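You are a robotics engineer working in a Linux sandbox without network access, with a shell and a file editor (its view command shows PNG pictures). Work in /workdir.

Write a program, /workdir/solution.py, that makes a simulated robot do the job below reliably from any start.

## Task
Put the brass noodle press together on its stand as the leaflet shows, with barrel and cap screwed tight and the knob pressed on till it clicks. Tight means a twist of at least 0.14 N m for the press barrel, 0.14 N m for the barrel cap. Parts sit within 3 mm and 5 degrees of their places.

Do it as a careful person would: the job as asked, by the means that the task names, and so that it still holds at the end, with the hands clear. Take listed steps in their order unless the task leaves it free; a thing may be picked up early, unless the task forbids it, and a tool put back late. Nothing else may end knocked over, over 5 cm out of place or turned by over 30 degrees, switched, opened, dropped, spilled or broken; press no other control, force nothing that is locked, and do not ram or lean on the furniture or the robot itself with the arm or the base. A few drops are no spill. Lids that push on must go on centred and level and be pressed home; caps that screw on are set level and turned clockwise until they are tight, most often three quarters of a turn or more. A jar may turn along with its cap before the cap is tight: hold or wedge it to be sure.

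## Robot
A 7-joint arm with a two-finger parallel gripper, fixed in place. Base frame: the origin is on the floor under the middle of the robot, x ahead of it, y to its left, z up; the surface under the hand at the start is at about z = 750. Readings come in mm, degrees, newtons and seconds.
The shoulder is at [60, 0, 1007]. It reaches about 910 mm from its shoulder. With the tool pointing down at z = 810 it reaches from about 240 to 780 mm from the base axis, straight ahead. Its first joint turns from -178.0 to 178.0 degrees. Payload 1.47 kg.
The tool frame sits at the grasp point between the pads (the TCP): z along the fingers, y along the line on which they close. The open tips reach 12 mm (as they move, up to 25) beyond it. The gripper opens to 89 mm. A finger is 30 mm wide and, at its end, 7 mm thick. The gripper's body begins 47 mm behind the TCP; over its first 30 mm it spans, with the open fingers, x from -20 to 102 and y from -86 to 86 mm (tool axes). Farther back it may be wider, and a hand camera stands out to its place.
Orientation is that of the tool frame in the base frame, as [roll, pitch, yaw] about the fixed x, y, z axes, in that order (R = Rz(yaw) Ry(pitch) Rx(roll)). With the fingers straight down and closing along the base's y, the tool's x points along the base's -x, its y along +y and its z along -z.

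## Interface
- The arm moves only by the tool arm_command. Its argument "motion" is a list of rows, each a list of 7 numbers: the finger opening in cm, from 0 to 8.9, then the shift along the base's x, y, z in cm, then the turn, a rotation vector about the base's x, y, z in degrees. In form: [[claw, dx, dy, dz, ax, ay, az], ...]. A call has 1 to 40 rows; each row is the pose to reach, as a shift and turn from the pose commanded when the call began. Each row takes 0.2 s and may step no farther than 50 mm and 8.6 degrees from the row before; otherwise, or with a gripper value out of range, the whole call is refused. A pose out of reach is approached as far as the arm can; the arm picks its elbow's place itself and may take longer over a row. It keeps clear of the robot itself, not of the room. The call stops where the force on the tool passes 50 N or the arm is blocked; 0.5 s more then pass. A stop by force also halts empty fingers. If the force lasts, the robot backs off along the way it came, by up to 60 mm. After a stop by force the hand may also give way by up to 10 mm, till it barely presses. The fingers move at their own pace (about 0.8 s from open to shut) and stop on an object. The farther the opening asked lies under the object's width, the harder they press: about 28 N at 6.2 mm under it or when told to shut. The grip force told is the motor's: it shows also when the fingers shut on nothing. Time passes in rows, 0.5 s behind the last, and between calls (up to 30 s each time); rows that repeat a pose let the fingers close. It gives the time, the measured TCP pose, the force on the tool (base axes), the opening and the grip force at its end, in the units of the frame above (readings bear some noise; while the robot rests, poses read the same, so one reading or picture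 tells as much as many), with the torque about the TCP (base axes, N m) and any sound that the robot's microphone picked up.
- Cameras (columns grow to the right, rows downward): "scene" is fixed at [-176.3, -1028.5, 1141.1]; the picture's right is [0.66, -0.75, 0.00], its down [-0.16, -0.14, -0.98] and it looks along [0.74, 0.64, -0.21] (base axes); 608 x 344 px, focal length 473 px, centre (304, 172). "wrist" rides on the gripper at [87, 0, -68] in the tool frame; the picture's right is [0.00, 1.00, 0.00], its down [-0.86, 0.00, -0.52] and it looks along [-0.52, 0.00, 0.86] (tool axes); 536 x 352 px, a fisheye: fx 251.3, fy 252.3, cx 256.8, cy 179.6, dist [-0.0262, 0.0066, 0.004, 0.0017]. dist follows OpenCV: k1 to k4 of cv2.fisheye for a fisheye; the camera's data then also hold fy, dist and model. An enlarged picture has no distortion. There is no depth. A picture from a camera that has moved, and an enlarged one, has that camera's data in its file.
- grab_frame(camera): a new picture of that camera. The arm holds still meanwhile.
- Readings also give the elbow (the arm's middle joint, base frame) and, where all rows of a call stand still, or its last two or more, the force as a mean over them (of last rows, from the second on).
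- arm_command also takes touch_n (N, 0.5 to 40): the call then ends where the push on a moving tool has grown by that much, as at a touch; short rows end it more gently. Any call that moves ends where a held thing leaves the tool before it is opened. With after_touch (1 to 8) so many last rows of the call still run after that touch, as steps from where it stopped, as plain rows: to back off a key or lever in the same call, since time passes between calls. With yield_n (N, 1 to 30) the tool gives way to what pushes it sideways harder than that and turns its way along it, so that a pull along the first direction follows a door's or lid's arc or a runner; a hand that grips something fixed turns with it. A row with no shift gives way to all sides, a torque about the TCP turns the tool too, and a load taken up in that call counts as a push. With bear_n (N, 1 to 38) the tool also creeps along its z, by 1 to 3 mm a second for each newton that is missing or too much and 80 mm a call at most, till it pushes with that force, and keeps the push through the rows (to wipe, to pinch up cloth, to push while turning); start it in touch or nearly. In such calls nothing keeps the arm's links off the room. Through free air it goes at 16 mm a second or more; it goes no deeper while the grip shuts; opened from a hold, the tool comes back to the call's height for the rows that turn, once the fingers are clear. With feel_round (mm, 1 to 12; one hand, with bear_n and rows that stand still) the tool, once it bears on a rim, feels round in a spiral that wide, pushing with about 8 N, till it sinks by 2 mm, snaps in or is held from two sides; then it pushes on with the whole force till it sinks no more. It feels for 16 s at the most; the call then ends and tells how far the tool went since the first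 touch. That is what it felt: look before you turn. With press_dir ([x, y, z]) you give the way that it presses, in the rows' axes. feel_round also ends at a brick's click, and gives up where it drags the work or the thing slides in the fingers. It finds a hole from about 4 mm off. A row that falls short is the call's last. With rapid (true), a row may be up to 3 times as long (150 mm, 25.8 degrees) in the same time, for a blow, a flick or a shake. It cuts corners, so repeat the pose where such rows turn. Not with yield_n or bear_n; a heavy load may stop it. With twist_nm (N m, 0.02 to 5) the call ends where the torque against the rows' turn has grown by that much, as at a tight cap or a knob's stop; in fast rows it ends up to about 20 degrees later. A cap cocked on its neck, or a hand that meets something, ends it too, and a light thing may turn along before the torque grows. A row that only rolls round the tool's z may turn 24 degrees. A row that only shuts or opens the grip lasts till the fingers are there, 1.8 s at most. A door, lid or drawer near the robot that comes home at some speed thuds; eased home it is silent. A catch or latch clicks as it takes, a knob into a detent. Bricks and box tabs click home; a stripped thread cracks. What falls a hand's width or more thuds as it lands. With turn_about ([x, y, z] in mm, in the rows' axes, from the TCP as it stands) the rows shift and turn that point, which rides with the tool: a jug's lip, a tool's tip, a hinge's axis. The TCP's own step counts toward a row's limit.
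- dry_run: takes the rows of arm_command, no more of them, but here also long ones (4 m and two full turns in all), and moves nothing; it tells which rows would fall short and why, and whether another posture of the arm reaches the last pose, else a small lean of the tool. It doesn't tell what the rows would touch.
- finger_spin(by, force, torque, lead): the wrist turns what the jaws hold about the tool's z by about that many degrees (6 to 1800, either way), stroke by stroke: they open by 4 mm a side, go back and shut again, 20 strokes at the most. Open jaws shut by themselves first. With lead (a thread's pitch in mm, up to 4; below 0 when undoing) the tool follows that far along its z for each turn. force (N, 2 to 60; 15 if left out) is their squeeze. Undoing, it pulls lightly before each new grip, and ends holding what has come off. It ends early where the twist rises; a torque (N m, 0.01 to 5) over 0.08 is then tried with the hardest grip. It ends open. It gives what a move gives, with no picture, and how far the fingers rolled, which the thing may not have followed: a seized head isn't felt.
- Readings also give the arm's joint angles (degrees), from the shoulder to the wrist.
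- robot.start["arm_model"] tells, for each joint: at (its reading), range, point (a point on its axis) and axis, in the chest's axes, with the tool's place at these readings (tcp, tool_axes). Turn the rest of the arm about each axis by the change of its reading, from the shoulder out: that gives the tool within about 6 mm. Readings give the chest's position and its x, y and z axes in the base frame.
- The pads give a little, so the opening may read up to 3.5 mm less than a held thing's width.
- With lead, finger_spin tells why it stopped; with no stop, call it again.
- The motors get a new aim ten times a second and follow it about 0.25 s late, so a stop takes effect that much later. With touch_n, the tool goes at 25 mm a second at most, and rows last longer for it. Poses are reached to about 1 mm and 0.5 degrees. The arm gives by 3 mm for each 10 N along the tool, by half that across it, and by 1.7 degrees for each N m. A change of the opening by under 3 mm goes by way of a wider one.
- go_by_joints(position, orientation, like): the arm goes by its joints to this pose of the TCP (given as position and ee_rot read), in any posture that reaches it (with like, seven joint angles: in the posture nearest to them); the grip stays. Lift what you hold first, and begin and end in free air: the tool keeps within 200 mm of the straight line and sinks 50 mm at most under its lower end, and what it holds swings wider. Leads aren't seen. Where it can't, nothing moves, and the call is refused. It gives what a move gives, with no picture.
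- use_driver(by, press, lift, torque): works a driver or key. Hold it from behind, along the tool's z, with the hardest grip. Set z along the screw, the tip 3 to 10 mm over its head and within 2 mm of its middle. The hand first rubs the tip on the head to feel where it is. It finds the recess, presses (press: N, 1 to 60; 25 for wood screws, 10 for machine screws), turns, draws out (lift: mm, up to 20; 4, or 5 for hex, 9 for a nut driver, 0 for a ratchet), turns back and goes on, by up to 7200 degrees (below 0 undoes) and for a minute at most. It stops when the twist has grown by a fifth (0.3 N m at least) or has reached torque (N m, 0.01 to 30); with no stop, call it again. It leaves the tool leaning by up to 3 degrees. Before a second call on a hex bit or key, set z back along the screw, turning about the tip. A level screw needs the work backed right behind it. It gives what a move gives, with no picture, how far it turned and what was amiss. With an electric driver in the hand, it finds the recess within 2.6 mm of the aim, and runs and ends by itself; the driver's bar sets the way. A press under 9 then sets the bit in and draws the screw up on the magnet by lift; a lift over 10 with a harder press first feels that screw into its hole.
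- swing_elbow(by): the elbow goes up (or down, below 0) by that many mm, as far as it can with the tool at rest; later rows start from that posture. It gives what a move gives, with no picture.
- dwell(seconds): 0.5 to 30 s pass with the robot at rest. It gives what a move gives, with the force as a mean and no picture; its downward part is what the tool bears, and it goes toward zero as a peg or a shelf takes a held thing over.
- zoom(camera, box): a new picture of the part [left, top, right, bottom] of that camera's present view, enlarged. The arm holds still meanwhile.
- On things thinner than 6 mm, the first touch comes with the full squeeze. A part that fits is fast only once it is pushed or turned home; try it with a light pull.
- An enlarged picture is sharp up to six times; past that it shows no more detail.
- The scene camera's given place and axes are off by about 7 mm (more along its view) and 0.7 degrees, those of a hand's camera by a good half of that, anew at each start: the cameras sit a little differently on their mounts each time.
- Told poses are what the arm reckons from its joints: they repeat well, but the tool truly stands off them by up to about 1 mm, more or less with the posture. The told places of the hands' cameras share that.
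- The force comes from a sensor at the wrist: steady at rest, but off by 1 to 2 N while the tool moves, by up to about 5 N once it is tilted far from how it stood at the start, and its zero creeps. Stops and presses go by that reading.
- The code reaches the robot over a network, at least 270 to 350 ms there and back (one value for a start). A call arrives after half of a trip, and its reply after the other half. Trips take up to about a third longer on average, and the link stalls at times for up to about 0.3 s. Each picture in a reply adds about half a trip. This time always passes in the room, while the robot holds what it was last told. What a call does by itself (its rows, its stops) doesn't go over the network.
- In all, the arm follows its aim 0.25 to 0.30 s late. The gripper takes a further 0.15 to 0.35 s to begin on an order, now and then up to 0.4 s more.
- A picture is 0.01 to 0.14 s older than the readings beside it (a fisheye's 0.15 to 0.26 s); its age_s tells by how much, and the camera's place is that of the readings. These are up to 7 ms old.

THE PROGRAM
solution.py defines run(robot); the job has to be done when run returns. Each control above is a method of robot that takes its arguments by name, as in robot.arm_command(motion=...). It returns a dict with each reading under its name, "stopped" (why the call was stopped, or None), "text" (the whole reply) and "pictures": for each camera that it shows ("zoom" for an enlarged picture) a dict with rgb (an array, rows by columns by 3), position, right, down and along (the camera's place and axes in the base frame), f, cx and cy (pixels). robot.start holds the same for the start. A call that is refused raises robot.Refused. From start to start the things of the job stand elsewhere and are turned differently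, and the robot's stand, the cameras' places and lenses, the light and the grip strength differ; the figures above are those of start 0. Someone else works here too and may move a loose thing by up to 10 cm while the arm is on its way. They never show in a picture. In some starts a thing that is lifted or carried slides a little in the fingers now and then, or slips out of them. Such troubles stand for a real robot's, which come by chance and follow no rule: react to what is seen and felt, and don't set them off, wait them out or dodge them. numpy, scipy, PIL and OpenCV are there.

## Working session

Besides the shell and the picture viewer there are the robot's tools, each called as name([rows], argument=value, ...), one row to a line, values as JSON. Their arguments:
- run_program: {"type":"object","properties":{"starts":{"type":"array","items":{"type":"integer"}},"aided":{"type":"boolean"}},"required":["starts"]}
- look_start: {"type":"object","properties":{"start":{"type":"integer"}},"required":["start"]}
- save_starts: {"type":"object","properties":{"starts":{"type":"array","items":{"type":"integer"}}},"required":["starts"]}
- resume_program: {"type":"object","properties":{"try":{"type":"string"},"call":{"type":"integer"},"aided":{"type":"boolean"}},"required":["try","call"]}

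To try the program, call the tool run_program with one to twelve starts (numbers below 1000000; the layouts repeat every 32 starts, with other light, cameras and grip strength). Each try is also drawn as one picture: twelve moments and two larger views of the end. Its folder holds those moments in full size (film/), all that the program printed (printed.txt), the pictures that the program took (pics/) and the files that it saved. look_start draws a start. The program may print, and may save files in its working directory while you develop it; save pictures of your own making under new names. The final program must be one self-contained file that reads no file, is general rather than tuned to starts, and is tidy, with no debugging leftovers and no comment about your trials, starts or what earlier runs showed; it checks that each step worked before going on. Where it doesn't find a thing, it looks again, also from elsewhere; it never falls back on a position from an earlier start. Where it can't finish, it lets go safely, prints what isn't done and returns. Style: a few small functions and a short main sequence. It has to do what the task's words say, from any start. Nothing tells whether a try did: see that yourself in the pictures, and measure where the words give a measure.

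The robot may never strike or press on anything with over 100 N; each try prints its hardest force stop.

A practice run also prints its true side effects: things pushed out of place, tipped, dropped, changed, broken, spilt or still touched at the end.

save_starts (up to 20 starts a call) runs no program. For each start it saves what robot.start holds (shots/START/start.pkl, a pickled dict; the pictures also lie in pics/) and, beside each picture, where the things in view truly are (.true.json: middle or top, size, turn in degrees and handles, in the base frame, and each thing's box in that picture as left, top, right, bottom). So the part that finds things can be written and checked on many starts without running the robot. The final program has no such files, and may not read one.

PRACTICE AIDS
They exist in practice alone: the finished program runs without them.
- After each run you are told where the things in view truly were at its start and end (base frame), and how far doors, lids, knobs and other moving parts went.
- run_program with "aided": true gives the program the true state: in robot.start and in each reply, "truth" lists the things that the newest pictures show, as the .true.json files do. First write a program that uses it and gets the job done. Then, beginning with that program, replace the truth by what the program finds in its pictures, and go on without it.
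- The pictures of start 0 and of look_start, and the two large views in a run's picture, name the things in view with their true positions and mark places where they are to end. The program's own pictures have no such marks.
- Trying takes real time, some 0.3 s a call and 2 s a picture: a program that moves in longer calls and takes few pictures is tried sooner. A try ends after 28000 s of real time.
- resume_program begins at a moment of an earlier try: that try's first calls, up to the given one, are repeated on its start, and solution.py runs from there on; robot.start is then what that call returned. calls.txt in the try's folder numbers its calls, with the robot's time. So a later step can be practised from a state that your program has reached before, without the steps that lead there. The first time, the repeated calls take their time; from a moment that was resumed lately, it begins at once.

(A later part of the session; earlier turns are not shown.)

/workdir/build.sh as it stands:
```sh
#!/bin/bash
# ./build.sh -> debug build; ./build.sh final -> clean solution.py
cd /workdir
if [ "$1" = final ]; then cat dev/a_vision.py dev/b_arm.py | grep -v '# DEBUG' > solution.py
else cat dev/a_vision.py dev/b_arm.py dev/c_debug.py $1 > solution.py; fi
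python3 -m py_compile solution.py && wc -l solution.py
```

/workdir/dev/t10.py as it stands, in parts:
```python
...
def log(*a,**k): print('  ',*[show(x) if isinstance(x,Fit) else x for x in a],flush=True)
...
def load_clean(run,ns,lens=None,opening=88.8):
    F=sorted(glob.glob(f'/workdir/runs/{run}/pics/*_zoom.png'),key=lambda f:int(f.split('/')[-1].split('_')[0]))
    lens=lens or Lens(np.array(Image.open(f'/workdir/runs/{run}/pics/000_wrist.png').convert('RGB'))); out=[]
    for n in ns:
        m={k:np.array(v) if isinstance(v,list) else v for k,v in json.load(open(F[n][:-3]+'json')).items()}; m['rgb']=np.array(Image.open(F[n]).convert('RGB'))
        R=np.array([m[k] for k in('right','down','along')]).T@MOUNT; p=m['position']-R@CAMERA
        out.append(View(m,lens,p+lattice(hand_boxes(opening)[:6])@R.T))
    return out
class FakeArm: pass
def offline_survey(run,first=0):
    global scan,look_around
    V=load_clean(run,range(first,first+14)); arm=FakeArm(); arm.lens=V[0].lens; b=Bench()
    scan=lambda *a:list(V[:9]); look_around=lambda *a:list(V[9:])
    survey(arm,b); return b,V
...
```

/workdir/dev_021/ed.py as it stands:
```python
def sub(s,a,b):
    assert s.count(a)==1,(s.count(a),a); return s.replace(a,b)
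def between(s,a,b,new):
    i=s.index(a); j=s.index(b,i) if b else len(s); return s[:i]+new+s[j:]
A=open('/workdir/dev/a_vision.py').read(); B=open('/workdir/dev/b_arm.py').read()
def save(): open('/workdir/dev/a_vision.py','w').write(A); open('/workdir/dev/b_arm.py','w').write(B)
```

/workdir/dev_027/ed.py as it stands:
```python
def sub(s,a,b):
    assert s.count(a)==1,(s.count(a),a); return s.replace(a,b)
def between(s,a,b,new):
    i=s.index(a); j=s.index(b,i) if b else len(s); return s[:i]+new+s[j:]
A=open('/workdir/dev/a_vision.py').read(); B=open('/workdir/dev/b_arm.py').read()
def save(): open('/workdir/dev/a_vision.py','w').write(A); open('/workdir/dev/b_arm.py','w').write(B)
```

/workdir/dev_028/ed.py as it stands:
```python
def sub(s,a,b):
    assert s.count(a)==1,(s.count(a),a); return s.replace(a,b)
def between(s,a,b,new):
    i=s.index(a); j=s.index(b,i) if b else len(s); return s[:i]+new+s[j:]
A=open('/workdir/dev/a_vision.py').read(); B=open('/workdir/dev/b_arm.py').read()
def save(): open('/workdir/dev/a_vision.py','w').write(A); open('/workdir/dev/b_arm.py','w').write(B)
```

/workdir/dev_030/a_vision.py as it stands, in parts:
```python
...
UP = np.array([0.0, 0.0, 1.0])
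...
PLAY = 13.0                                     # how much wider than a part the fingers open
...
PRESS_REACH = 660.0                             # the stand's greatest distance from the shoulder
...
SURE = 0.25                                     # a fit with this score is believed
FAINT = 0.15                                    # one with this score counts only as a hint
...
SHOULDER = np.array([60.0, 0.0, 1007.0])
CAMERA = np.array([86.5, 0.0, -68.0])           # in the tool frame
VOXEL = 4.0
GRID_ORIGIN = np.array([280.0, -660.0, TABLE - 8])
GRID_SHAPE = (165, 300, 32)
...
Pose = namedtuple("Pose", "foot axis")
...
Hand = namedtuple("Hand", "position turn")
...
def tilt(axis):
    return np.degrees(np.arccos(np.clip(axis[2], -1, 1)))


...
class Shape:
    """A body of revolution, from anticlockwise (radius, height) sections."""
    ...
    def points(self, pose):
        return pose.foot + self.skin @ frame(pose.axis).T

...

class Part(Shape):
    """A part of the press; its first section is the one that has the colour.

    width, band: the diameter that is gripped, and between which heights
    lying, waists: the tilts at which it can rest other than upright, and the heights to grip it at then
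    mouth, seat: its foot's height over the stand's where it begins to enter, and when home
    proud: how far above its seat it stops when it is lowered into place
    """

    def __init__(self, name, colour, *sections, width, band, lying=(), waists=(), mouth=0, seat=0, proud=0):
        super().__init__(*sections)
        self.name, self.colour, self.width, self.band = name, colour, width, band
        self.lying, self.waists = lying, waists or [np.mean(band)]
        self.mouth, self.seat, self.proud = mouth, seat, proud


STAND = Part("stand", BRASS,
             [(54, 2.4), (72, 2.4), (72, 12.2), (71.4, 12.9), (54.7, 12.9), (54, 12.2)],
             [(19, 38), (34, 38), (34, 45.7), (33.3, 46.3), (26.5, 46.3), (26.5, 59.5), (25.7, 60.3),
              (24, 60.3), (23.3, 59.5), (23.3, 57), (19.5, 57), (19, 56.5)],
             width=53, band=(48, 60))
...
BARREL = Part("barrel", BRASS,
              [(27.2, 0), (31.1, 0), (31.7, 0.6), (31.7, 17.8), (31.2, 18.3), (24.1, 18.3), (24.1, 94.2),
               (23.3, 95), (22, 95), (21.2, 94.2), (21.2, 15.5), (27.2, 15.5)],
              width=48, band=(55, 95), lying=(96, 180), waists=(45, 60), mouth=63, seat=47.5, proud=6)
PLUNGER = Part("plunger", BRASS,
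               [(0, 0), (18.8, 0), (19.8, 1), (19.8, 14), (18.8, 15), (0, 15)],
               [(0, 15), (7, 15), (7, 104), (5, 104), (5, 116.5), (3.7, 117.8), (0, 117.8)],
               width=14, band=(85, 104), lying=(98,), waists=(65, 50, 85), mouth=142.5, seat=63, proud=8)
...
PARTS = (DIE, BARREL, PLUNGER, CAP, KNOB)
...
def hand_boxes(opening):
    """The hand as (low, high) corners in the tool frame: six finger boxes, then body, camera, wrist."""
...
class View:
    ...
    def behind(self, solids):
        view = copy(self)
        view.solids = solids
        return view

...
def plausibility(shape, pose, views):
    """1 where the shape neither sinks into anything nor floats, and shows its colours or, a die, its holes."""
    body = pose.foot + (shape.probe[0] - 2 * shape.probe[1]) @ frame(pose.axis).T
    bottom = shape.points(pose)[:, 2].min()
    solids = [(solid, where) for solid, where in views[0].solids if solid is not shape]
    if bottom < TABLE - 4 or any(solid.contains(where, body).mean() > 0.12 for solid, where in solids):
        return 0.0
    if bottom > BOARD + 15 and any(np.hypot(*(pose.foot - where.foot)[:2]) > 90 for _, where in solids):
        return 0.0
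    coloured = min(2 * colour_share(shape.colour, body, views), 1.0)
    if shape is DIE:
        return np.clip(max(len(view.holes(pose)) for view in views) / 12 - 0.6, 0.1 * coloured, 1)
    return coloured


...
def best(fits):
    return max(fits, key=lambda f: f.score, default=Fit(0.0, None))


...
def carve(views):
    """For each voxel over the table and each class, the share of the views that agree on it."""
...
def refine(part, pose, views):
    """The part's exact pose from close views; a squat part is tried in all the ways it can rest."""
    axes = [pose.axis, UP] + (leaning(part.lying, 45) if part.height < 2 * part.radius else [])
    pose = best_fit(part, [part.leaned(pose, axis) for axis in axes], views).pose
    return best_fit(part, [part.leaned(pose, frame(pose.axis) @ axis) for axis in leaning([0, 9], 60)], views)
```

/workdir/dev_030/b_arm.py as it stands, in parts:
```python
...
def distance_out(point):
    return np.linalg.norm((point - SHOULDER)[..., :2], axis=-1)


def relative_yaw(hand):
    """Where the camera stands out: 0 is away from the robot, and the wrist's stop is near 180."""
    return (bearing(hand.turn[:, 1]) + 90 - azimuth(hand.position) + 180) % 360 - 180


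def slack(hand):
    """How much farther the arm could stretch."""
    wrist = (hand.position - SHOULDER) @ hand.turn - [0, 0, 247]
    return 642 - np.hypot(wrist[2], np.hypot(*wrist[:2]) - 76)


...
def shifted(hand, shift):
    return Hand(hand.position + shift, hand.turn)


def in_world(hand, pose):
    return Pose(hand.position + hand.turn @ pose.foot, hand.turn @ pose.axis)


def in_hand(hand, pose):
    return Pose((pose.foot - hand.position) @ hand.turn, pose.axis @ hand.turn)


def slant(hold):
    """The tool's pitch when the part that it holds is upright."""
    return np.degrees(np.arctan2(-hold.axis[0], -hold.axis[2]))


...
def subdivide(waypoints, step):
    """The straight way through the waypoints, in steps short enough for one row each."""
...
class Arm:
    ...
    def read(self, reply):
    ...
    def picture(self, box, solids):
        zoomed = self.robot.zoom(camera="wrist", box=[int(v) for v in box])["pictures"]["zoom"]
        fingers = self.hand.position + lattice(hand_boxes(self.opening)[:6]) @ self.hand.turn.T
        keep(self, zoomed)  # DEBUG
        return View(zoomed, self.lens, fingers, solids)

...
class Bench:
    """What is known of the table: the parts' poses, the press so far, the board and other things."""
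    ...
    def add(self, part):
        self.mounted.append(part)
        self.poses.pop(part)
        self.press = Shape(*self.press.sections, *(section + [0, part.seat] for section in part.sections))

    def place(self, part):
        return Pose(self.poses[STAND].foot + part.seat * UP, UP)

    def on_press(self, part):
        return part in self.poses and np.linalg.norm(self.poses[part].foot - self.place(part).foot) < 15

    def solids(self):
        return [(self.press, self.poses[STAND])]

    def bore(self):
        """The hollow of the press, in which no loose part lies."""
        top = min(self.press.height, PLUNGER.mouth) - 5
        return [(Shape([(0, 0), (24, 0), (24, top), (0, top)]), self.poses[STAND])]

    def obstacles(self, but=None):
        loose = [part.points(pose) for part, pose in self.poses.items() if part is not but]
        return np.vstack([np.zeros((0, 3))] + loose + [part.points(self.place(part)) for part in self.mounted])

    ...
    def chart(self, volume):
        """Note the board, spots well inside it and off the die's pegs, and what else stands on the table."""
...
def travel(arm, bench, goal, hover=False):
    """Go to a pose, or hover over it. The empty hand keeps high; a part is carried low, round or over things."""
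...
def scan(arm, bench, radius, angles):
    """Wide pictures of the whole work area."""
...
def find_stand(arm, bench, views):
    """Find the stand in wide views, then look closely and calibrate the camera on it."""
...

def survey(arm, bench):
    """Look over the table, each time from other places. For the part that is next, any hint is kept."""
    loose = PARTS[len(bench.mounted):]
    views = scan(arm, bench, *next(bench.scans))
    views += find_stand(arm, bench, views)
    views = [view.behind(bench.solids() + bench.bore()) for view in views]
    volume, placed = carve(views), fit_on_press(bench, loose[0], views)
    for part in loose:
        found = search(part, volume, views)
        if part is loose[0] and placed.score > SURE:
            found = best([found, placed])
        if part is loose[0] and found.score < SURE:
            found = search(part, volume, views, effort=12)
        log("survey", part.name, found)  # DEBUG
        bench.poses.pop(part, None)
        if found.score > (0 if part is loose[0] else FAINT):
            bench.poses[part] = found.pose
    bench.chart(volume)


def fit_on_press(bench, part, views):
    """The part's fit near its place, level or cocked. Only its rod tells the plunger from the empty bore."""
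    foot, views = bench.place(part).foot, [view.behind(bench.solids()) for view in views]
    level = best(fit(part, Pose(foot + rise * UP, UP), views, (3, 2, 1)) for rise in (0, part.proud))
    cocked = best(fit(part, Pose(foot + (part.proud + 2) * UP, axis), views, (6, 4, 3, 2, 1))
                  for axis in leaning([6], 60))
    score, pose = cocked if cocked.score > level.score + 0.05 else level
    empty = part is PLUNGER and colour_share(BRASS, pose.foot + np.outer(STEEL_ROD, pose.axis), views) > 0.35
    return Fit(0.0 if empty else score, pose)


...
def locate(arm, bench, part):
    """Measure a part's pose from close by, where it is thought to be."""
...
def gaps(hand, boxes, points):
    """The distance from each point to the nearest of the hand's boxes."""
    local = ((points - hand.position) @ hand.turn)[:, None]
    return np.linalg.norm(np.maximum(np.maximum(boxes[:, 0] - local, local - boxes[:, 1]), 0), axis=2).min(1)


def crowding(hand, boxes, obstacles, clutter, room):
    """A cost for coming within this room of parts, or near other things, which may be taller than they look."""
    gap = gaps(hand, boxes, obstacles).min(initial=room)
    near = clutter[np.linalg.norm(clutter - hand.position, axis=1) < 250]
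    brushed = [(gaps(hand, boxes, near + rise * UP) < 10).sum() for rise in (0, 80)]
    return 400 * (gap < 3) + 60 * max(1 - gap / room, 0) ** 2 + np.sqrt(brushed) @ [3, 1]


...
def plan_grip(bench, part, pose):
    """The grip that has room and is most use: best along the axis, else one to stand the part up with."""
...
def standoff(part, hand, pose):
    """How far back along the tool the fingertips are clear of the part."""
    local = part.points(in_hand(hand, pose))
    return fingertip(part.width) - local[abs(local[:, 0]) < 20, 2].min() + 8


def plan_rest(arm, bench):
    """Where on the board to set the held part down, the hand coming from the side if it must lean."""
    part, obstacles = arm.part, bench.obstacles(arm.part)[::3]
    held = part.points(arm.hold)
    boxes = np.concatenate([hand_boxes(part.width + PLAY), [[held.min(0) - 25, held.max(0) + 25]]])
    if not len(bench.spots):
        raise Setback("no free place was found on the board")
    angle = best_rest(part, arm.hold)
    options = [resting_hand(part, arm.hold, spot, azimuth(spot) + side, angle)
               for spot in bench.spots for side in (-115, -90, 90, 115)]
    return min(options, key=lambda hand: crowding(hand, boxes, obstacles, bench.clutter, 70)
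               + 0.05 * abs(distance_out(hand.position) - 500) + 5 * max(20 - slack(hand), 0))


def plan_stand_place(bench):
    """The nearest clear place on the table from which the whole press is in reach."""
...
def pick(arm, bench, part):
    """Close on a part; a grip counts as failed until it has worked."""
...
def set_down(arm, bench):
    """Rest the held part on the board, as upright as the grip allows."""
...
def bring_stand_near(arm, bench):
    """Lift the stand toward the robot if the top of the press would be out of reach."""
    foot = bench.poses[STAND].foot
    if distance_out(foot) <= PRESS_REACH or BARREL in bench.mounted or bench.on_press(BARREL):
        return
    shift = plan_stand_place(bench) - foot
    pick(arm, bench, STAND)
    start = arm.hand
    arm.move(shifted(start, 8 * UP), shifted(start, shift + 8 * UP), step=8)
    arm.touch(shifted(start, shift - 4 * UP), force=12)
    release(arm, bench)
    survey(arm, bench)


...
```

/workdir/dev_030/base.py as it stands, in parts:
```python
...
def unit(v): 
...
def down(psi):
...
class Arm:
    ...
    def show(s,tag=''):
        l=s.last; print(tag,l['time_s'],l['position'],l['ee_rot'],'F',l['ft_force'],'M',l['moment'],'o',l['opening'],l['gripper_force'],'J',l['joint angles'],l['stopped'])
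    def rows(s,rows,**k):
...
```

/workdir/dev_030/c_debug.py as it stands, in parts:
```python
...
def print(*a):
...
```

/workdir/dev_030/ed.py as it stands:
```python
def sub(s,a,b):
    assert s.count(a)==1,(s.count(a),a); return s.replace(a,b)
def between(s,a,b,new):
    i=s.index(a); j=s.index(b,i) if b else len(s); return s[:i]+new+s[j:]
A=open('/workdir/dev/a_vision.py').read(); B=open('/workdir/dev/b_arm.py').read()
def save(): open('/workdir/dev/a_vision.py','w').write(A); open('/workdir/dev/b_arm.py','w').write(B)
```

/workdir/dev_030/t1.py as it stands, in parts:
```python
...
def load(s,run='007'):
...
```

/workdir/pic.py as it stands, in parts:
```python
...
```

View /tmp/m.png

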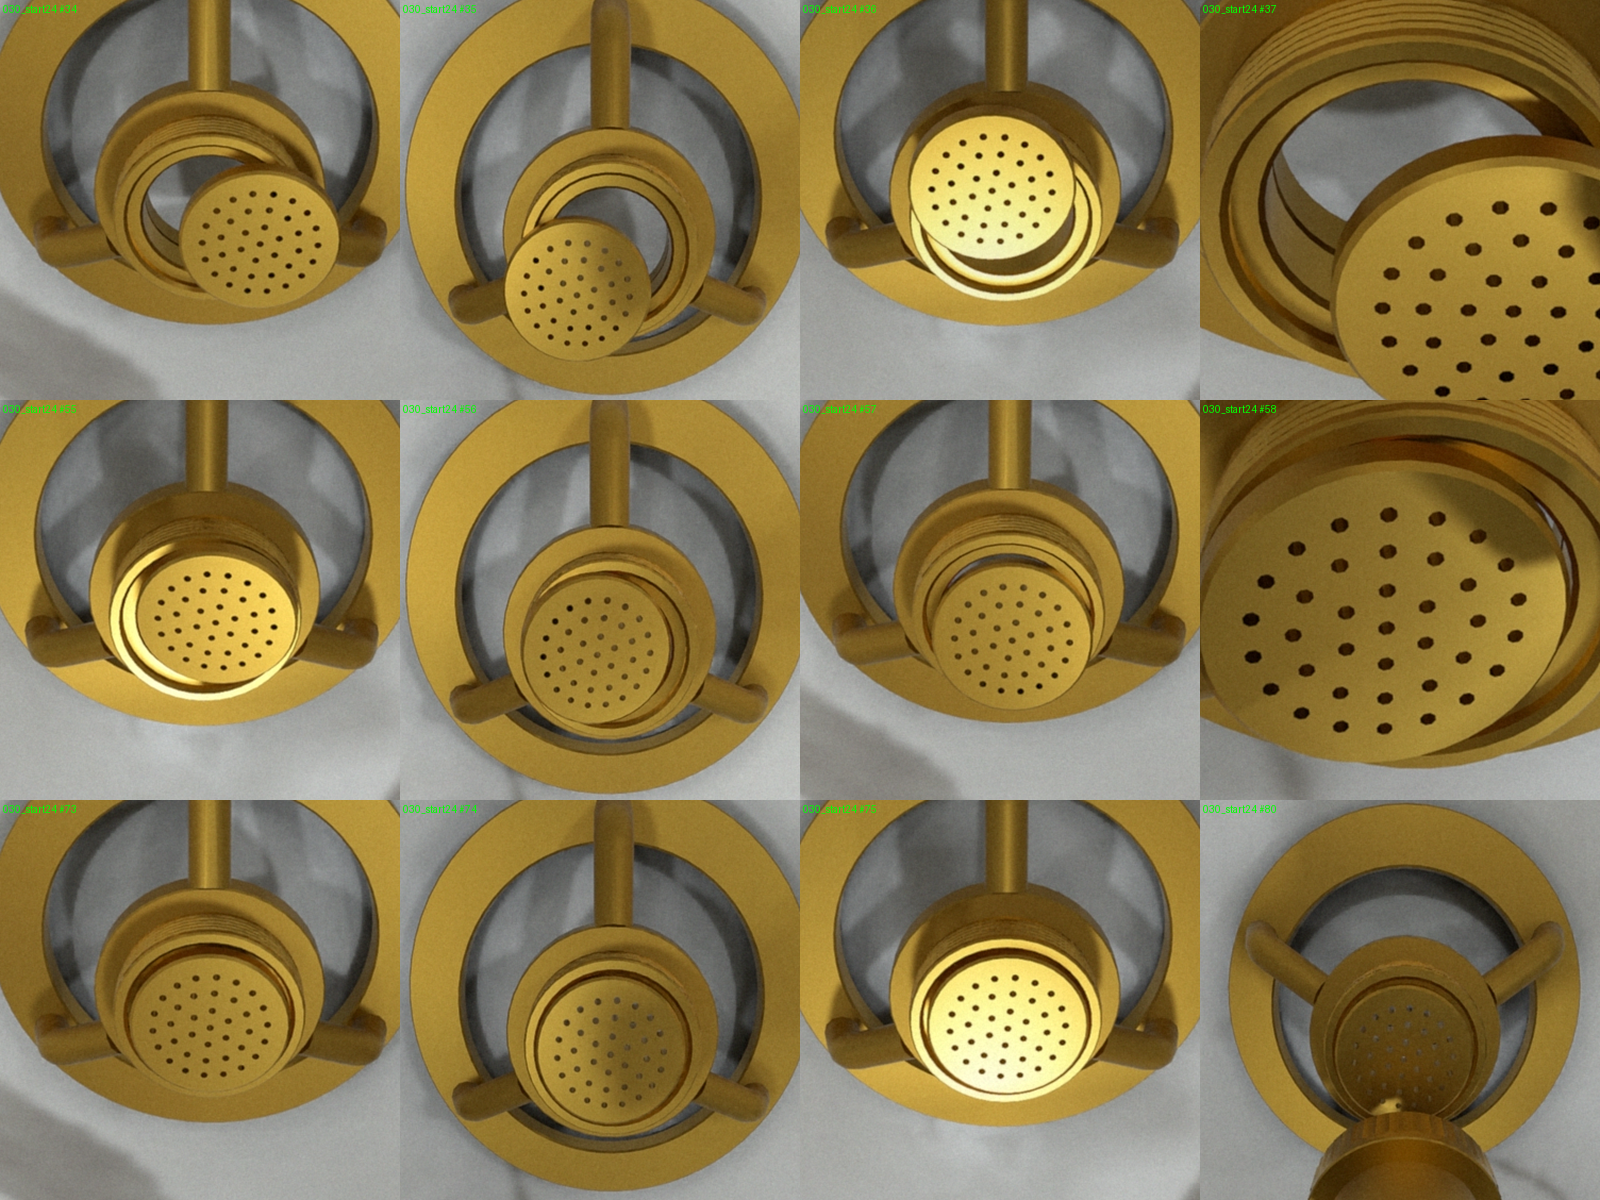

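```bash
cd /workdir && cat > /tmp/t.py <<'E'
__name__='x'
exec(open('/workdir/dev/t10.py').read())
D=pickle.load(open('/tmp/b20.pkl','rb')); b=Bench()
for p in PARTS[:2]: b.poses[p]=None; b.add(p)
for p in (STAND,*PARTS[2:]): b.poses[p]=Pose(*D['poses'][p.name])
b.board,b.spots,b.clutter=D['board'],D['spots'],D['clutter']
b.spots=b.spots[np.linalg.norm(b.spots-[553,-40,766],axis=1)>54]
arm=FakeArm(); arm.hand=Hand(*D['h']); arm.part=PLUNGER; arm.hold=in_hand(arm.hand,Pose(*D['pose'])); arm.reply={'joint angles':[0]*6+[40]}
press=np.vstack([STAND.points(b.poses[STAND]),BARREL.points(b.place(BARREL))])
def move(*w,step=30):
    for h in subdivide([arm.hand,*w],step):
        B=hand_boxes(arm.part.width if arm.part else 89)
        print(h.position.round(),'tool z',h.turn[:,2].round(2),'yaw',round(relative_yaw(h)),[round(gaps(h,B[i],press).min()) for i in(slice(0,6),[6],[7],[8])], round(cKDTree(press).query(PLUNGER.points(in_world(h,arm.hold)))[0].min()) if arm.part else '')
    arm.hand=w[-1]
arm.move=move
h=plan_rest(arm,b); travel(arm,b,shifted(h,20*UP)); arm.hand=h; print('release')
pose=in_world(h,arm.hold); b.poses[PLUNGER]=pose; print(pose); arm.part=None
move(shifted(h,-standoff(PLUNGER,h,pose)*h.turn[:,2]))
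V=load_clean('030_start20',[57,58,59],None)
print(show(refine(PLUNGER,pose,V)),[v.picture['position'] for v in V])
E
python3 /tmp/t.py;  python3 pic.py /tmp/m.png 4 400 1 030_start20:57,58,59,60
```

```text
[ 659. -182.  781.] tool z [-0.14  0.22 -0.97] yaw -40 [13, 31, 71, 54] 25
[ 659. -182.  807.] tool z [-0.14  0.22 -0.97] yaw -40 [18, 31, 77, 74] 37
[ 659. -182.  832.] tool z [-0.14  0.22 -0.97] yaw -40 [21, 37, 77, 97] 56
[ 659. -182.  858.] tool z [-0.14  0.22 -0.97] yaw -40 [21, 54, 79, 121] 70
[ 659. -182.  884.] tool z [-0.14  0.22 -0.97] yaw -40 [26, 75, 87, 145] 71
[ 659. -182.  884.] tool z [-0.07  0.11 -0.99] yaw -40 [26, 76, 87, 145] 71
[ 659. -182.  884.] tool z [-0. -0. -1.] yaw -40 [25, 76, 87, 146] 70
[ 657. -168.  884.] tool z [-0. -0. -1.] yaw -33 [30, 79, 92, 147] 75
[ 655. -154.  882.] tool z [-0. -0. -1.] yaw -26 [37, 81, 99, 147] 81
[ 654. -150.  861.] tool z [-0. -0. -1.] yaw -24 [37, 66, 93, 129] 76
[ 653. -145.  840.] tool z [-0. -0. -1.] yaw -22 [40, 56, 93, 111] 61
[ 652. -141.  819.] tool z [-0. -0. -1.] yaw -20 [42, 53, 96, 95] 50
[ 650. -127.  819.] tool z [-0. -0. -1.] yaw -13 [50, 61, 107, 100] 55
[ 648. -113.  820.] tool z [-0. -0. -1.] yaw -7 [58, 68, 120, 106] 62
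[645. -99. 820.] tool z [-0. -0. -1.] yaw 0 [68, 76, 134, 110] 68
[643. -85. 820.] tool z [-0. -0. -1.] yaw 6 [79, 85, 148, 115] 74
[641. -72. 820.] tool z [ 0. -0. -1.] yaw 13 [91, 94, 163, 121] 81
[638. -58. 820.] tool z [ 0. -0. -1.] yaw 19 [100, 105, 176, 129] 88
[636. -44. 820.] tool z [ 0. -0. -1.] yaw 26 [110, 118, 188, 137] 96
[637. -36. 820.] tool z [ 0. -0. -1.] yaw 33 [120, 128, 199, 144] 101
[639. -27. 820.] tool z [ 0. -0. -1.] yaw 39 [131, 139, 209, 152] 106
[640. -19. 820.] tool z [ 0. -0. -1.] yaw 46 [143, 151, 220, 162] 113
[641. -10. 820.] tool z [ 0. -0. -1.] yaw 52 [153, 164, 230, 173] 121
[643.  -2. 820.] tool z [ 0. -0. -1.] yaw 59 [162, 178, 241, 185] 129
[644.   6. 820.] tool z [ 0. -0. -1.] yaw 65 [172, 192, 251, 198] 138
[645.  15. 820.] tool z [ 0. -0. -1.] yaw 72 [181, 202, 260, 207] 147
[646.  19. 839.] tool z [ 0. -0. -1.] yaw 75 [189, 207, 272, 218] 155
[647.  23. 857.] tool z [ 0. -0. -1.] yaw 78 [198, 213, 284, 229] 164
[648.  32. 857.] tool z [ 0. -0. -1.] yaw 85 [205, 216, 289, 232] 172
[650.  40. 857.] tool z [ 0.  0. -1.] yaw 92 [211, 218, 293, 235] 180
[650.  40. 857.] tool z [-0.01  0.13 -0.99] yaw 92 [213, 208, 289, 215] 182
[650.  40. 857.] tool z [-0.02  0.26 -0.97] yaw 92 [210, 197, 280, 194] 184
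[650.  40. 854.] tool z [-0.04  0.38 -0.92] yaw 92 [205, 181, 265, 172] 185
[650.  40. 851.] tool z [-0.05  0.5  -0.86] yaw 92 [196, 162, 247, 152] 186
[650.  40. 850.] tool z [-0.06  0.61 -0.79] yaw 92 [188, 140, 231, 130] 188
[650.  40. 849.] tool z [-0.07  0.71 -0.7 ] yaw 92 [182, 120, 214, 105] 191
[650.  40. 849.] tool z [-0.08  0.8  -0.6 ] yaw 92 [176, 104, 198, 79] 195
[650.  40. 848.] tool z [-0.08  0.87 -0.49] yaw 92 [166, 93, 183, 53] 200
[650.  40. 858.] tool z [-0.09  0.92 -0.37] yaw 92 [164, 88, 172, 38] 207
[650.  40. 869.] tool z [-0.09  0.96 -0.25] yaw 92 [164, 86, 163, 33] 216
[650.  40. 869.] tool z [-0.09  0.99 -0.12] yaw 92 [158, 87, 152, 33] 222
[650.  40. 849.] tool z [-0.09  0.99 -0.12] yaw 92 [147, 79, 149, 30] 217
[650.  40. 830.] tool z [-0.09  0.99 -0.12] yaw 92 [138, 63, 149, 25] 215
release
Pose(foot=array([648.,  56., 758.]), axis=array([-0.,  0.,  1.]))
[650.  40. 810.] tool z [-0.09  0.99 -0.12] yaw 92 [127, 49, 143, 23] 
[652.  14. 813.] tool z [-0.09  0.99 -0.12] yaw 94 [104, 38, 127, 23] 
0.00 [646.8  51.7 754.6] tilt 3.4 to 86 [array([ 538.1,  210.3, 1032.2]), array([ 739.4,  145.4, 1032.3]), array([ 582.6,    3.7, 1032.4])]
```

View /tmp/m.png

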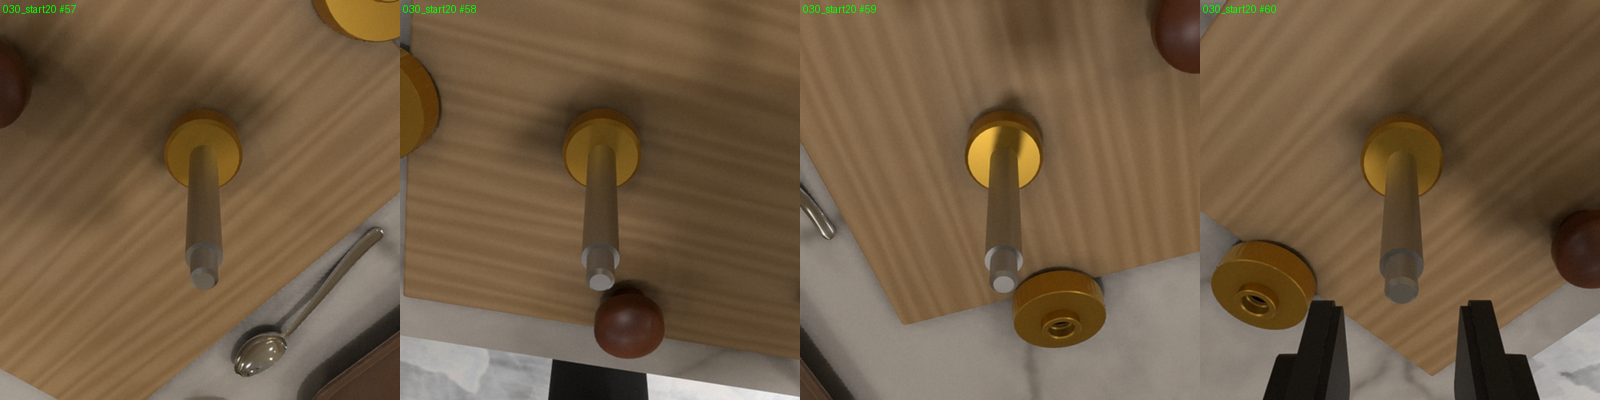

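```bash
cd /workdir && python3 - <<'E'
exec(open('dev/ed.py').read())
A=sub(A,"""CAMERA = np.array([86.5, 0.0, -68.0])           # in the tool frame
""","""CAMERA = np.array([86.5, 0.0, -68.0])           # in the tool frame
WRIST = np.array([0.0, 0.0, -247.0])            # in the tool frame
""")
A=sub(A,'''class Part(Shape):
''','''def cylinder(radius, height):
    return Shape([(0, 0), (radius, 0), (radius, height), (0, height)])


class Part(Shape):
''')
A=sub(A,"""        self.mouth, self.seat, self.proud = mouth, seat, proud
""","""        self.mouth, self.seat, self.proud = mouth, seat, proud
        self.core = cylinder(*self.sections[0].max(0) * [0.8, 1])
""")
A=sub(A,"> 90 for _, where in solids):","> 90 for _, where in solids[:1]):")
B=sub(B,"@ hand.turn - [0, 0, 247]","@ hand.turn + WRIST")
B=sub(B,"""        top = min(self.press.height, PLUNGER.mouth) - 5
        return [(Shape([(0, 0), (24, 0), (24, top), (0, top)]), self.poses[STAND])]
""","""        return [(cylinder(24, min(self.press.height, PLUNGER.mouth) - 5), self.poses[STAND])]
""")
B=sub(B,"""    def solids(self):
""","""    def on_base(self, part):
        \"\"\"Whether a loose part lies over the stand's base ring.\"\"\"
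        if part not in self.poses or self.on_press(part):
            return False
        offsets = part.points(self.poses[part]) - self.poses[STAND].foot
        return np.hypot(*offsets.T[:2]).min() < STAND.radius - 3

    def solids(self):
""")
B=between(B,"def survey(arm, bench):","def fit_on_press",'''def find_parts(bench, volume, views):
    """Find the loose parts, the clearest first and no two in one place. For the next part, any hint is kept."""
    loose = PARTS[len(bench.mounted):]
    placed = fit_on_press(bench, loose[0], views)
    for found, part in sorted(((search(part, volume, views), part) for part in loose), key=lambda f: -f[0].score):
        if found.score and not plausibility(part, found.pose, views):
            found = search(part, volume, views, effort=3)
        if part is loose[0] and placed.score > SURE:
            found = best([found, placed])
        if part is loose[0] and found.score < SURE:
            found = search(part, volume, views, effort=12)
        log("survey", part.name, found)  # DEBUG
        bench.poses.pop(part, None)
        if found.score > (0 if part is loose[0] else FAINT):
            bench.poses[part] = found.pose
        if found.score > SURE:
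            views = [view.behind(view.solids + [(part.core, found.pose)]) for view in views]


def survey(arm, bench):
    """Look over the table, each time from other places."""
    views = scan(arm, bench, *next(bench.scans))
    views += find_stand(arm, bench, views)
    volume = carve(views)
    find_parts(bench, volume, [view.behind(bench.solids() + bench.bore()) for view in views])
    bench.chart(volume)


''')
B=sub(B,'''def crowding(hand, boxes, obstacles, clutter, room):
''','''def forearm_gaps(hand, points):
    """The distance from each point to the forearm, which slopes up from the wrist and needs room to back off."""
    line = np.linspace(hand.position + hand.turn @ WRIST, SHOULDER + 150 * UP, 20)
    return cKDTree(line).query(points)[0] - 85


def crowding(hand, boxes, obstacles, clutter, room):
''')
B=sub(B,"    gap = gaps(hand, boxes, obstacles).min(initial=room)\n","    gap = np.minimum(gaps(hand, boxes, obstacles), forearm_gaps(hand, obstacles)).min(initial=room)\n")
B=sub(B,"""               + 0.05 * abs(distance_out(hand.position) - 500) + 5 * max(20 - slack(hand), 0))
""","""               + 0.1 * np.hypot(*(hand.position - bench.board.mean(0))[:2]) + 5 * max(20 - slack(hand), 0))
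""")
B=sub(B,'''    """Lift the stand toward the robot if the top of the press would be out of reach."""
''','''    """If the top of the press would be out of reach, clear the stand's base and lift it toward the robot."""
''')
B=sub(B,"""    shift = plan_stand_place(bench) - foot
""","""    for part in filter(bench.on_base, PARTS):
        locate(arm, bench, part)
        pick(arm, bench, part)
        set_down(arm, bench)
    shift = plan_stand_place(bench) - foot
""")
save()
E
cat > dev/t11.py <<'E'
# offline: survey, then plan every part's grip and set-down.  t11.py RUN ...
__name__='x'
exec(open('/workdir/dev/t10.py').read())
import os
def state(run):
    f=f'/tmp/state_{run}.pkl'
    if not os.path.exists(f):
        b,V=offline_survey(run); pickle.dump(({p.name:tuple(q) for p,q in b.poses.items()},b.board,b.spots,b.clutter),open(f,'wb'))
    poses,*rest=pickle.load(open(f,'rb')); b=Bench(); b.board,b.spots,b.clutter=rest
    for p in (STAND,*PARTS):
        if p.name in poses: b.poses[p]=Pose(*poses[p.name])
    return b
def rest(b,part,h):
    arm=FakeArm(); arm.part=part; hold=in_hand(h,b.poses[part]); arm.hold=Pose(hold.foot*[1,0,1],unit(hold.axis*[1,0,1]))
    r=plan_rest(arm,b); O=b.obstacles(part); b.poses[part]=in_world(r,arm.hold); boxes=hand_boxes(part.width+PLAY)
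    print('      rest',r.position.round(),'off middle',(r.position-b.board.mean(0))[:2].round(),'yaw',round(relative_yaw(r)),'pitch',round(tilt(-r.turn[:,2])),'gap',round(gaps(r,boxes,O).min()),'forearm',round(forearm_gaps(r,O).min()),'slack',round(slack(r)),'clutter',round(gaps(r,boxes,b.clutter).min(initial=999)),flush=True)
for run in sys.argv[1:]:
    print(run); b=state(run)
    if distance_out(b.poses[STAND].foot)>PRESS_REACH:
        for part in filter(b.on_base,PARTS): print('   on base:',part.name); rest(b,part,plan_grip(b,part,b.poses[part])[0])
        to=plan_stand_place(b); plan_grip(b,STAND,b.poses[STAND]); print('   stand to',to.round(),round(distance_out(to))); b.poses[STAND]=Pose(to,UP)
    for part in PARTS:
        for _ in range(4):
            if tilt(b.poses[part].axis)<35 and _: break
            h,bite=plan_grip(b,part,b.poses[part])
            if abs(slant(in_hand(h,b.poses[part])))<8: break
            rest(b,part,h)
        b.add(part)
E
export OMP_NUM_THREADS=1; (python3 dev/t11.py 030_start{18,20,16,19,21} 028_start{129,130} > /tmp/a.txt 2>&1 &) ; python3 dev/t11.py 030_start{26,27} 028_start{131,138,139,141,142} > /tmp/b.txt 2>&1; sleep 30; cat /tmp/a.txt /tmp/b.txt | grep -v "survey \(die\|cap\|barrel\)"
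```

```text
030_start18
   stand 0.43 [ 619.5 -446.4  750. ] tilt 0.0 to -37 [-2.11 -0.6   1.57] [-0.5  -0.23  0.36]
   survey knob 0.35 [591.5  -2.9 757.9] tilt 14.0 to -126
   survey plunger 0.26 [ 619.2 -270.1  769.1] tilt 93.6 to -91
   on base: plunger
   grip plunger cost 176 bite 10 yaw -61 slant -84 rest 0
      rest [480.  27. 810.] off middle [-61. 118.] yaw -92 pitch 84 gap 56 forearm 202 slack 185 clutter 24
   grip stand cost 142 bite 2.2 yaw -67 slant -15 rest 0
   stand to [ 569. -411.  750.] 655
   grip die cost 36 bite 2.5 yaw 69 slant 0 rest 0
   grip barrel cost 0 bite 20.0 yaw -55 slant 0 rest 0
   grip plunger cost 0 bite 9.5 yaw -62 slant 0 rest 0
   grip cap cost 12 bite 6.5 yaw 105 slant 0 rest 0
   grip knob cost 4 bite 7.5 yaw -134 slant 0 rest 0
030_start20
   stand 0.51 [ 568.7 -239.1  750. ] tilt 0.0 to -58 [ 0.85 -0.05  6.03] [-0.56 -0.26  0.15]
   survey plunger 0.41 [ 707.1 -130.3  771. ] tilt 96.1 to -87
   survey knob 0.41 [509.3  88.6 759.8] tilt 31.6 to -37
   grip die cost 34 bite 2.5 yaw 5 slant 0 rest 0
   grip barrel cost 1 bite 20.0 yaw 8 slant 0 rest 0
   grip plunger cost 157 bite 9.0 yaw -71 slant -76 rest 0
      rest [623.  60. 812.] off middle [ 9. -3.] yaw -92 pitch 76 gap 27 forearm 27 slack 78 clutter 33
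   grip cap cost 10 bite 6.5 yaw -113 slant 0 rest 0
   grip knob cost 3 bite 7.5 yaw -53 slant 0 rest 0
030_start16
   stand 0.48 [ 669.9 -285.1  750. ] tilt 0.0 to -26 [-6.21 -3.11  8.84] [-0.15  0.02 -0.26]
   survey plunger 0.52 [583.4  99.6 760.7] tilt 0.1 to 126
   survey knob 0.42 [686.9 193.5 756.5] tilt 7.7 to -83
   grip stand cost 12 bite 6.0 yaw -65 slant 0 rest 0
   stand to [ 650. -280.  750.] 653
   grip die cost 33 bite 2.5 yaw -56 slant 0 rest 0
   grip barrel cost 3 bite 20.0 yaw -129 slant 0 rest 0
   grip plunger cost 0 bite 9.5 yaw -56 slant 0 rest 0
   grip cap cost 10 bite 6.5 yaw -129 slant 0 rest 0
   grip knob cost 14 bite 7.5 yaw -2 slant 0 rest 0
030_start19
   stand 0.47 [ 504.8 -435.9  750. ] tilt 0.0 to 170 [-0.41 -6.85 -2.91] [-0.34 -0.01  0.01]
   survey plunger 0.50 [433.3 133.1 749. ] tilt 0.4 to 104
   survey knob 0.44 [ 451.2 -342.5  784.4] tilt 179.8 to -56
   grip die cost 51 bite 2.5 yaw -137 slant 0 rest 0
   grip barrel cost 0 bite 20.0 yaw -53 slant 0 rest 0
   grip plunger cost 0 bite 9.5 yaw -65 slant 0 rest 0
   grip cap cost 14 bite 6.5 yaw -22 slant 0 rest 0
   grip knob cost 346 bite 5.7 yaw 141 slant -160 rest 90
      rest [507. -99. 785.] off middle [1. 2.] yaw -92 pitch 70 gap 235 forearm 410 slack 175 clutter 26
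   grip knob cost 128 bite 10 yaw -89 slant -55 rest 0
      rest [ 507. -101.  788.] off middle [ 1. -0.] yaw -91 pitch 55 gap 232 forearm 404 slack 204 clutter 33
030_start21
   stand 0.42 [ 653.1 -355.4  750. ] tilt 0.0 to -17 [ 1.04  2.69 -0.88] [-0.18  0.51 -0.38]
   survey plunger 0.47 [672.8  50.8 760.4] tilt 0.1 to -54
   survey knob 0.37 [581.   95.5 756.9] tilt 5.0 to -8
   grip stand cost 12 bite 6.0 yaw -59 slant 0 rest 0
   stand to [ 623. -330.  750.] 653
   grip die cost 33 bite 2.5 yaw -60 slant 0 rest 0
   grip barrel cost 0 bite 20.0 yaw -51 slant 0 rest 0
   grip plunger cost 0 bite 9.5 yaw -65 slant 0 rest 0
   grip cap cost 10 bite 6.5 yaw -114 slant 0 rest 0
   grip knob cost 3 bite 7.5 yaw -55 slant 0 rest 0
028_start129
   stand 0.55 [ 572.8 -392.   750. ] tilt 0.0 to -48 [-1.5   1.13  2.8 ] [-0.   -0.16  0.08]
   survey plunger 0.48 [552.8 156.3 769.5] tilt 96.6 to 91
   survey knob 0.45 [557.4 -39.6 757.3] tilt 2.9 to -175
   grip die cost 45 bite 2.5 yaw -42 slant 0 rest 0
   grip barrel cost 0 bite 20.0 yaw -57 slant 0 rest 0
   grip plunger cost 142 bite 7.7 yaw 67 slant -72 rest 0
      rest [505.  96. 814.] off middle [-37. 120.] yaw -92 pitch 72 gap 100 forearm 262 slack 179 clutter 23
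   grip cap cost 10 bite 6.5 yaw -22 slant 0 rest 0
   grip knob cost 3 bite 7.5 yaw -55 slant 0 rest 0
028_start130
   stand 0.42 [ 680.6 -251.2  750. ] tilt 0.0 to -23 [-3.34  0.89  1.12] [-0.56 -0.13  0.07]
   survey plunger 0.45 [705.9  36.7 761.1] tilt 0.2 to 100
   survey knob 0.39 [709.4 126.5 756.7] tilt 3.8 to -165
   grip stand cost 12 bite 6.0 yaw -83 slant 0 rest 0
   stand to [ 666. -246.  750.] 654
   grip die cost 33 bite 2.5 yaw -56 slant 0 rest 0
   grip barrel cost 1 bite 20.0 yaw -35 slant 0 rest 0
   grip plunger cost 7 bite 9.5 yaw -123 slant 0 rest 0
   grip cap cost 9 bite 6.5 yaw -81 slant 0 rest 0
   grip knob cost 32 bite 7.5 yaw 139 slant 0 rest 0
030_start26
   stand 0.56 [ 568.2 -221.   750. ] tilt 0.0 to 17 [-3.62 -4.23  1.4 ] [ 0.02 -0.24  0.04]
   survey plunger 0.56 [503.7 226.5 758.7] tilt 0.2 to -72
   survey knob 0.54 [651.5 343.5 784.3] tilt 179.9 to 33
   grip die cost 33 bite 2.5 yaw -61 slant 0 rest 0
   grip barrel cost 0 bite 20.0 yaw -41 slant 0 rest 0
   grip plunger cost 1 bite 9.5 yaw -102 slant 0 rest 0
   grip cap cost 9 bite 6.5 yaw -74 slant 0 rest 0
   grip knob cost 342 bite 5.7 yaw -130 slant -160 rest 90
      rest [573. 175. 785.] off middle [-33.  59.] yaw 91 pitch 70 gap 88 forearm 71 slack 104 clutter 27
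   grip knob cost 137 bite 10 yaw 89 slant -60 rest 0
      rest [560. 161. 787.] off middle [-46.  44.] yaw 91 pitch 60 gap 75 forearm 74 slack 136 clutter 18
030_start27
   stand 0.56 [ 563.6 -252.1  750. ] tilt 0.0 to 43 [3.14 0.92 4.46] [ 0.04 -0.39  0.41]
   survey plunger 0.45 [ 397.1 -138.4  770.5] tilt 97.3 to -86
   survey knob 0.41 [507.7 230.  759.2] tilt 36.2 to -95
   grip die cost 35 bite 2.5 yaw 20 slant 0 rest 0
   grip barrel cost 1 bite 20.0 yaw -127 slant 0 rest 0
   grip plunger cost 139 bite 8.1 yaw -56 slant -77 rest 0
      rest [507.  15. 812.] off middle [ 14. -57.] yaw -117 pitch 77 gap 24 forearm 23 slack 84 clutter 11
   grip cap cost 9 bite 6.5 yaw -62 slant 0 rest 0
   grip knob cost 4 bite 10 yaw -120 slant -1 rest 0
028_start131
   stand 0.51 [ 663.1 -393.7  750. ] tilt 0.0 to -23 [-0.03  1.12  1.88] [ 0.19  0.25 -0.41]
   survey plunger 0.53 [562.6  82.  759.5] tilt 0.1 to -179
   survey knob 0.45 [571.2 -46.8 757.6] tilt 1.4 to -171
   grip stand cost 142 bite 2.2 yaw -57 slant -15 rest 0
   stand to [ 623. -334.  750.] 655
   grip die cost 38 bite 2.5 yaw 59 slant 0 rest 0
   grip barrel cost 0 bite 20.0 yaw -66 slant 0 rest 0
   grip plunger cost 0 bite 9.5 yaw -54 slant 0 rest 0
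   grip cap cost 13 bite 6.5 yaw -131 slant 0 rest 0
   grip knob cost 3 bite 7.5 yaw -70 slant 0 rest 0
028_start138
   stand 0.56 [ 582.9 -291.7  750. ] tilt 0.0 to -41 [ 0.74 -1.51  6.06] [-0.54 -0.32 -0.06]
   survey knob 0.52 [ 463.8 -173.4  784.6] tilt 179.7 to 52
   survey plunger 0.48 [ 563.3 -129.3  769.5] tilt 90.0 to -92
   grip die cost 33 bite 2.5 yaw -54 slant 0 rest 0
   grip barrel cost 0 bite 20.0 yaw -65 slant 0 rest 0
   grip plunger cost 293 bite 10 yaw 108 slant 85 rest 98
      rest [569.  71. 787.] off middle [10. 15.] yaw -117 pitch 13 gap 67 forearm 189 slack 175 clutter 27
   grip plunger cost 144 bite 7.6 yaw 63 slant -78 rest 0
      rest [569.  72. 812.] off middle [11. 16.] yaw -117 pitch 78 gap 66 forearm 104 slack 23 clutter 15
   grip cap cost 9 bite 6.5 yaw -62 slant 0 rest 0
   grip knob cost 328 bite 5.8 yaw -56 slant -160 rest 90
      rest [560.  69. 785.] off middle [ 1. 12.] yaw -116 pitch 70 gap 255 forearm 393 slack 45 clutter 13
   grip knob cost 129 bite 10 yaw -114 slant -55 rest 0
      rest [560.  67. 788.] off middle [ 1. 10.] yaw -116 pitch 55 gap 252 forearm 386 slack 82 clutter 19
028_start139
   stand 0.51 [ 516.2 -437.   750. ] tilt 0.0 to -101 [1.53 1.36 1.97] [-0.29  0.08 -0.04]
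   survey plunger 0.54 [ 584.7 -134.7  760.4] tilt 0.1 to -16
   survey knob 0.34 [ 421.6 -193.2  747.3] tilt 5.3 to -68
   grip die cost 34 bite 2.5 yaw -112 slant 0 rest 0
   grip barrel cost 109 bite 16.7 yaw -59 slant -15 rest 0
      rest [557.  14. 839.] off middle [ -5. 101.] yaw 115 pitch 15 gap 85 forearm 134 slack 183 clutter 70
   grip plunger cost 0 bite 9.5 yaw -61 slant 0 rest 0
   grip cap cost 31 bite 6.5 yaw 7 slant 0 rest 0
   grip knob cost 5 bite 7.5 yaw -62 slant 0 rest 0
028_start141
   stand 0.57 [ 519.1 -312.9  750. ] tilt 0.0 to -57 [-3.63  7.47  3.78] [-0.25  0.62 -0.1 ]
   survey knob 0.53 [558.5 237.  784.4] tilt 179.3 to -76
   survey plunger 0.49 [ 637.4 -179.   770.9] tilt 97.8 to -90
   grip die cost 33 bite 2.5 yaw -63 slant 0 rest 0
   grip barrel cost 1 bite 20.0 yaw -117 slant 0 rest 0
   grip plunger cost 146 bite 7.8 yaw -68 slant -78 rest 0
      rest [586.  39. 812.] off middle [31. 26.] yaw 92 pitch 78 gap 28 forearm 29 slack 108 clutter 10
   grip cap cost 9 bite 6.5 yaw -59 slant 0 rest 0
   grip knob cost 333 bite 5.9 yaw 14 slant -160 rest 90
      rest [531.  83. 785.] off middle [-24.  69.] yaw 92 pitch 70 gap 69 forearm 65 slack 159 clutter 51
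   grip knob cost 146 bite 10 yaw 89 slant -55 rest 0
      rest [569.  45. 788.] off middle [15. 31.] yaw 91 pitch 55 gap 62 forearm 63 slack 156 clutter 19
028_start142
   stand 0.50 [ 568.6 -335.3  750. ] tilt 0.0 to -133 [ 1.01 -3.81 -3.83] [-0.04 -0.04 -0.14]
   survey plunger 0.51 [546.9 -31.9 760.6] tilt 0.3 to 140
   survey knob 0.36 [ 454.3 -185.9  748.7] tilt 8.8 to -173
   grip die cost 33 bite 2.5 yaw -62 slant 0 rest 0
   grip barrel cost 0 bite 20.0 yaw -58 slant 0 rest 0
   grip plunger cost 0 bite 9.5 yaw -56 slant 0 rest 0
   grip cap cost 9 bite 6.5 yaw -71 slant 0 rest 0
   grip knob cost 3 bite 7.5 yaw -64 slant 0 rest 0
```

```bash
cd /workdir && ./build.sh
```

```text
1267 solution.py
```

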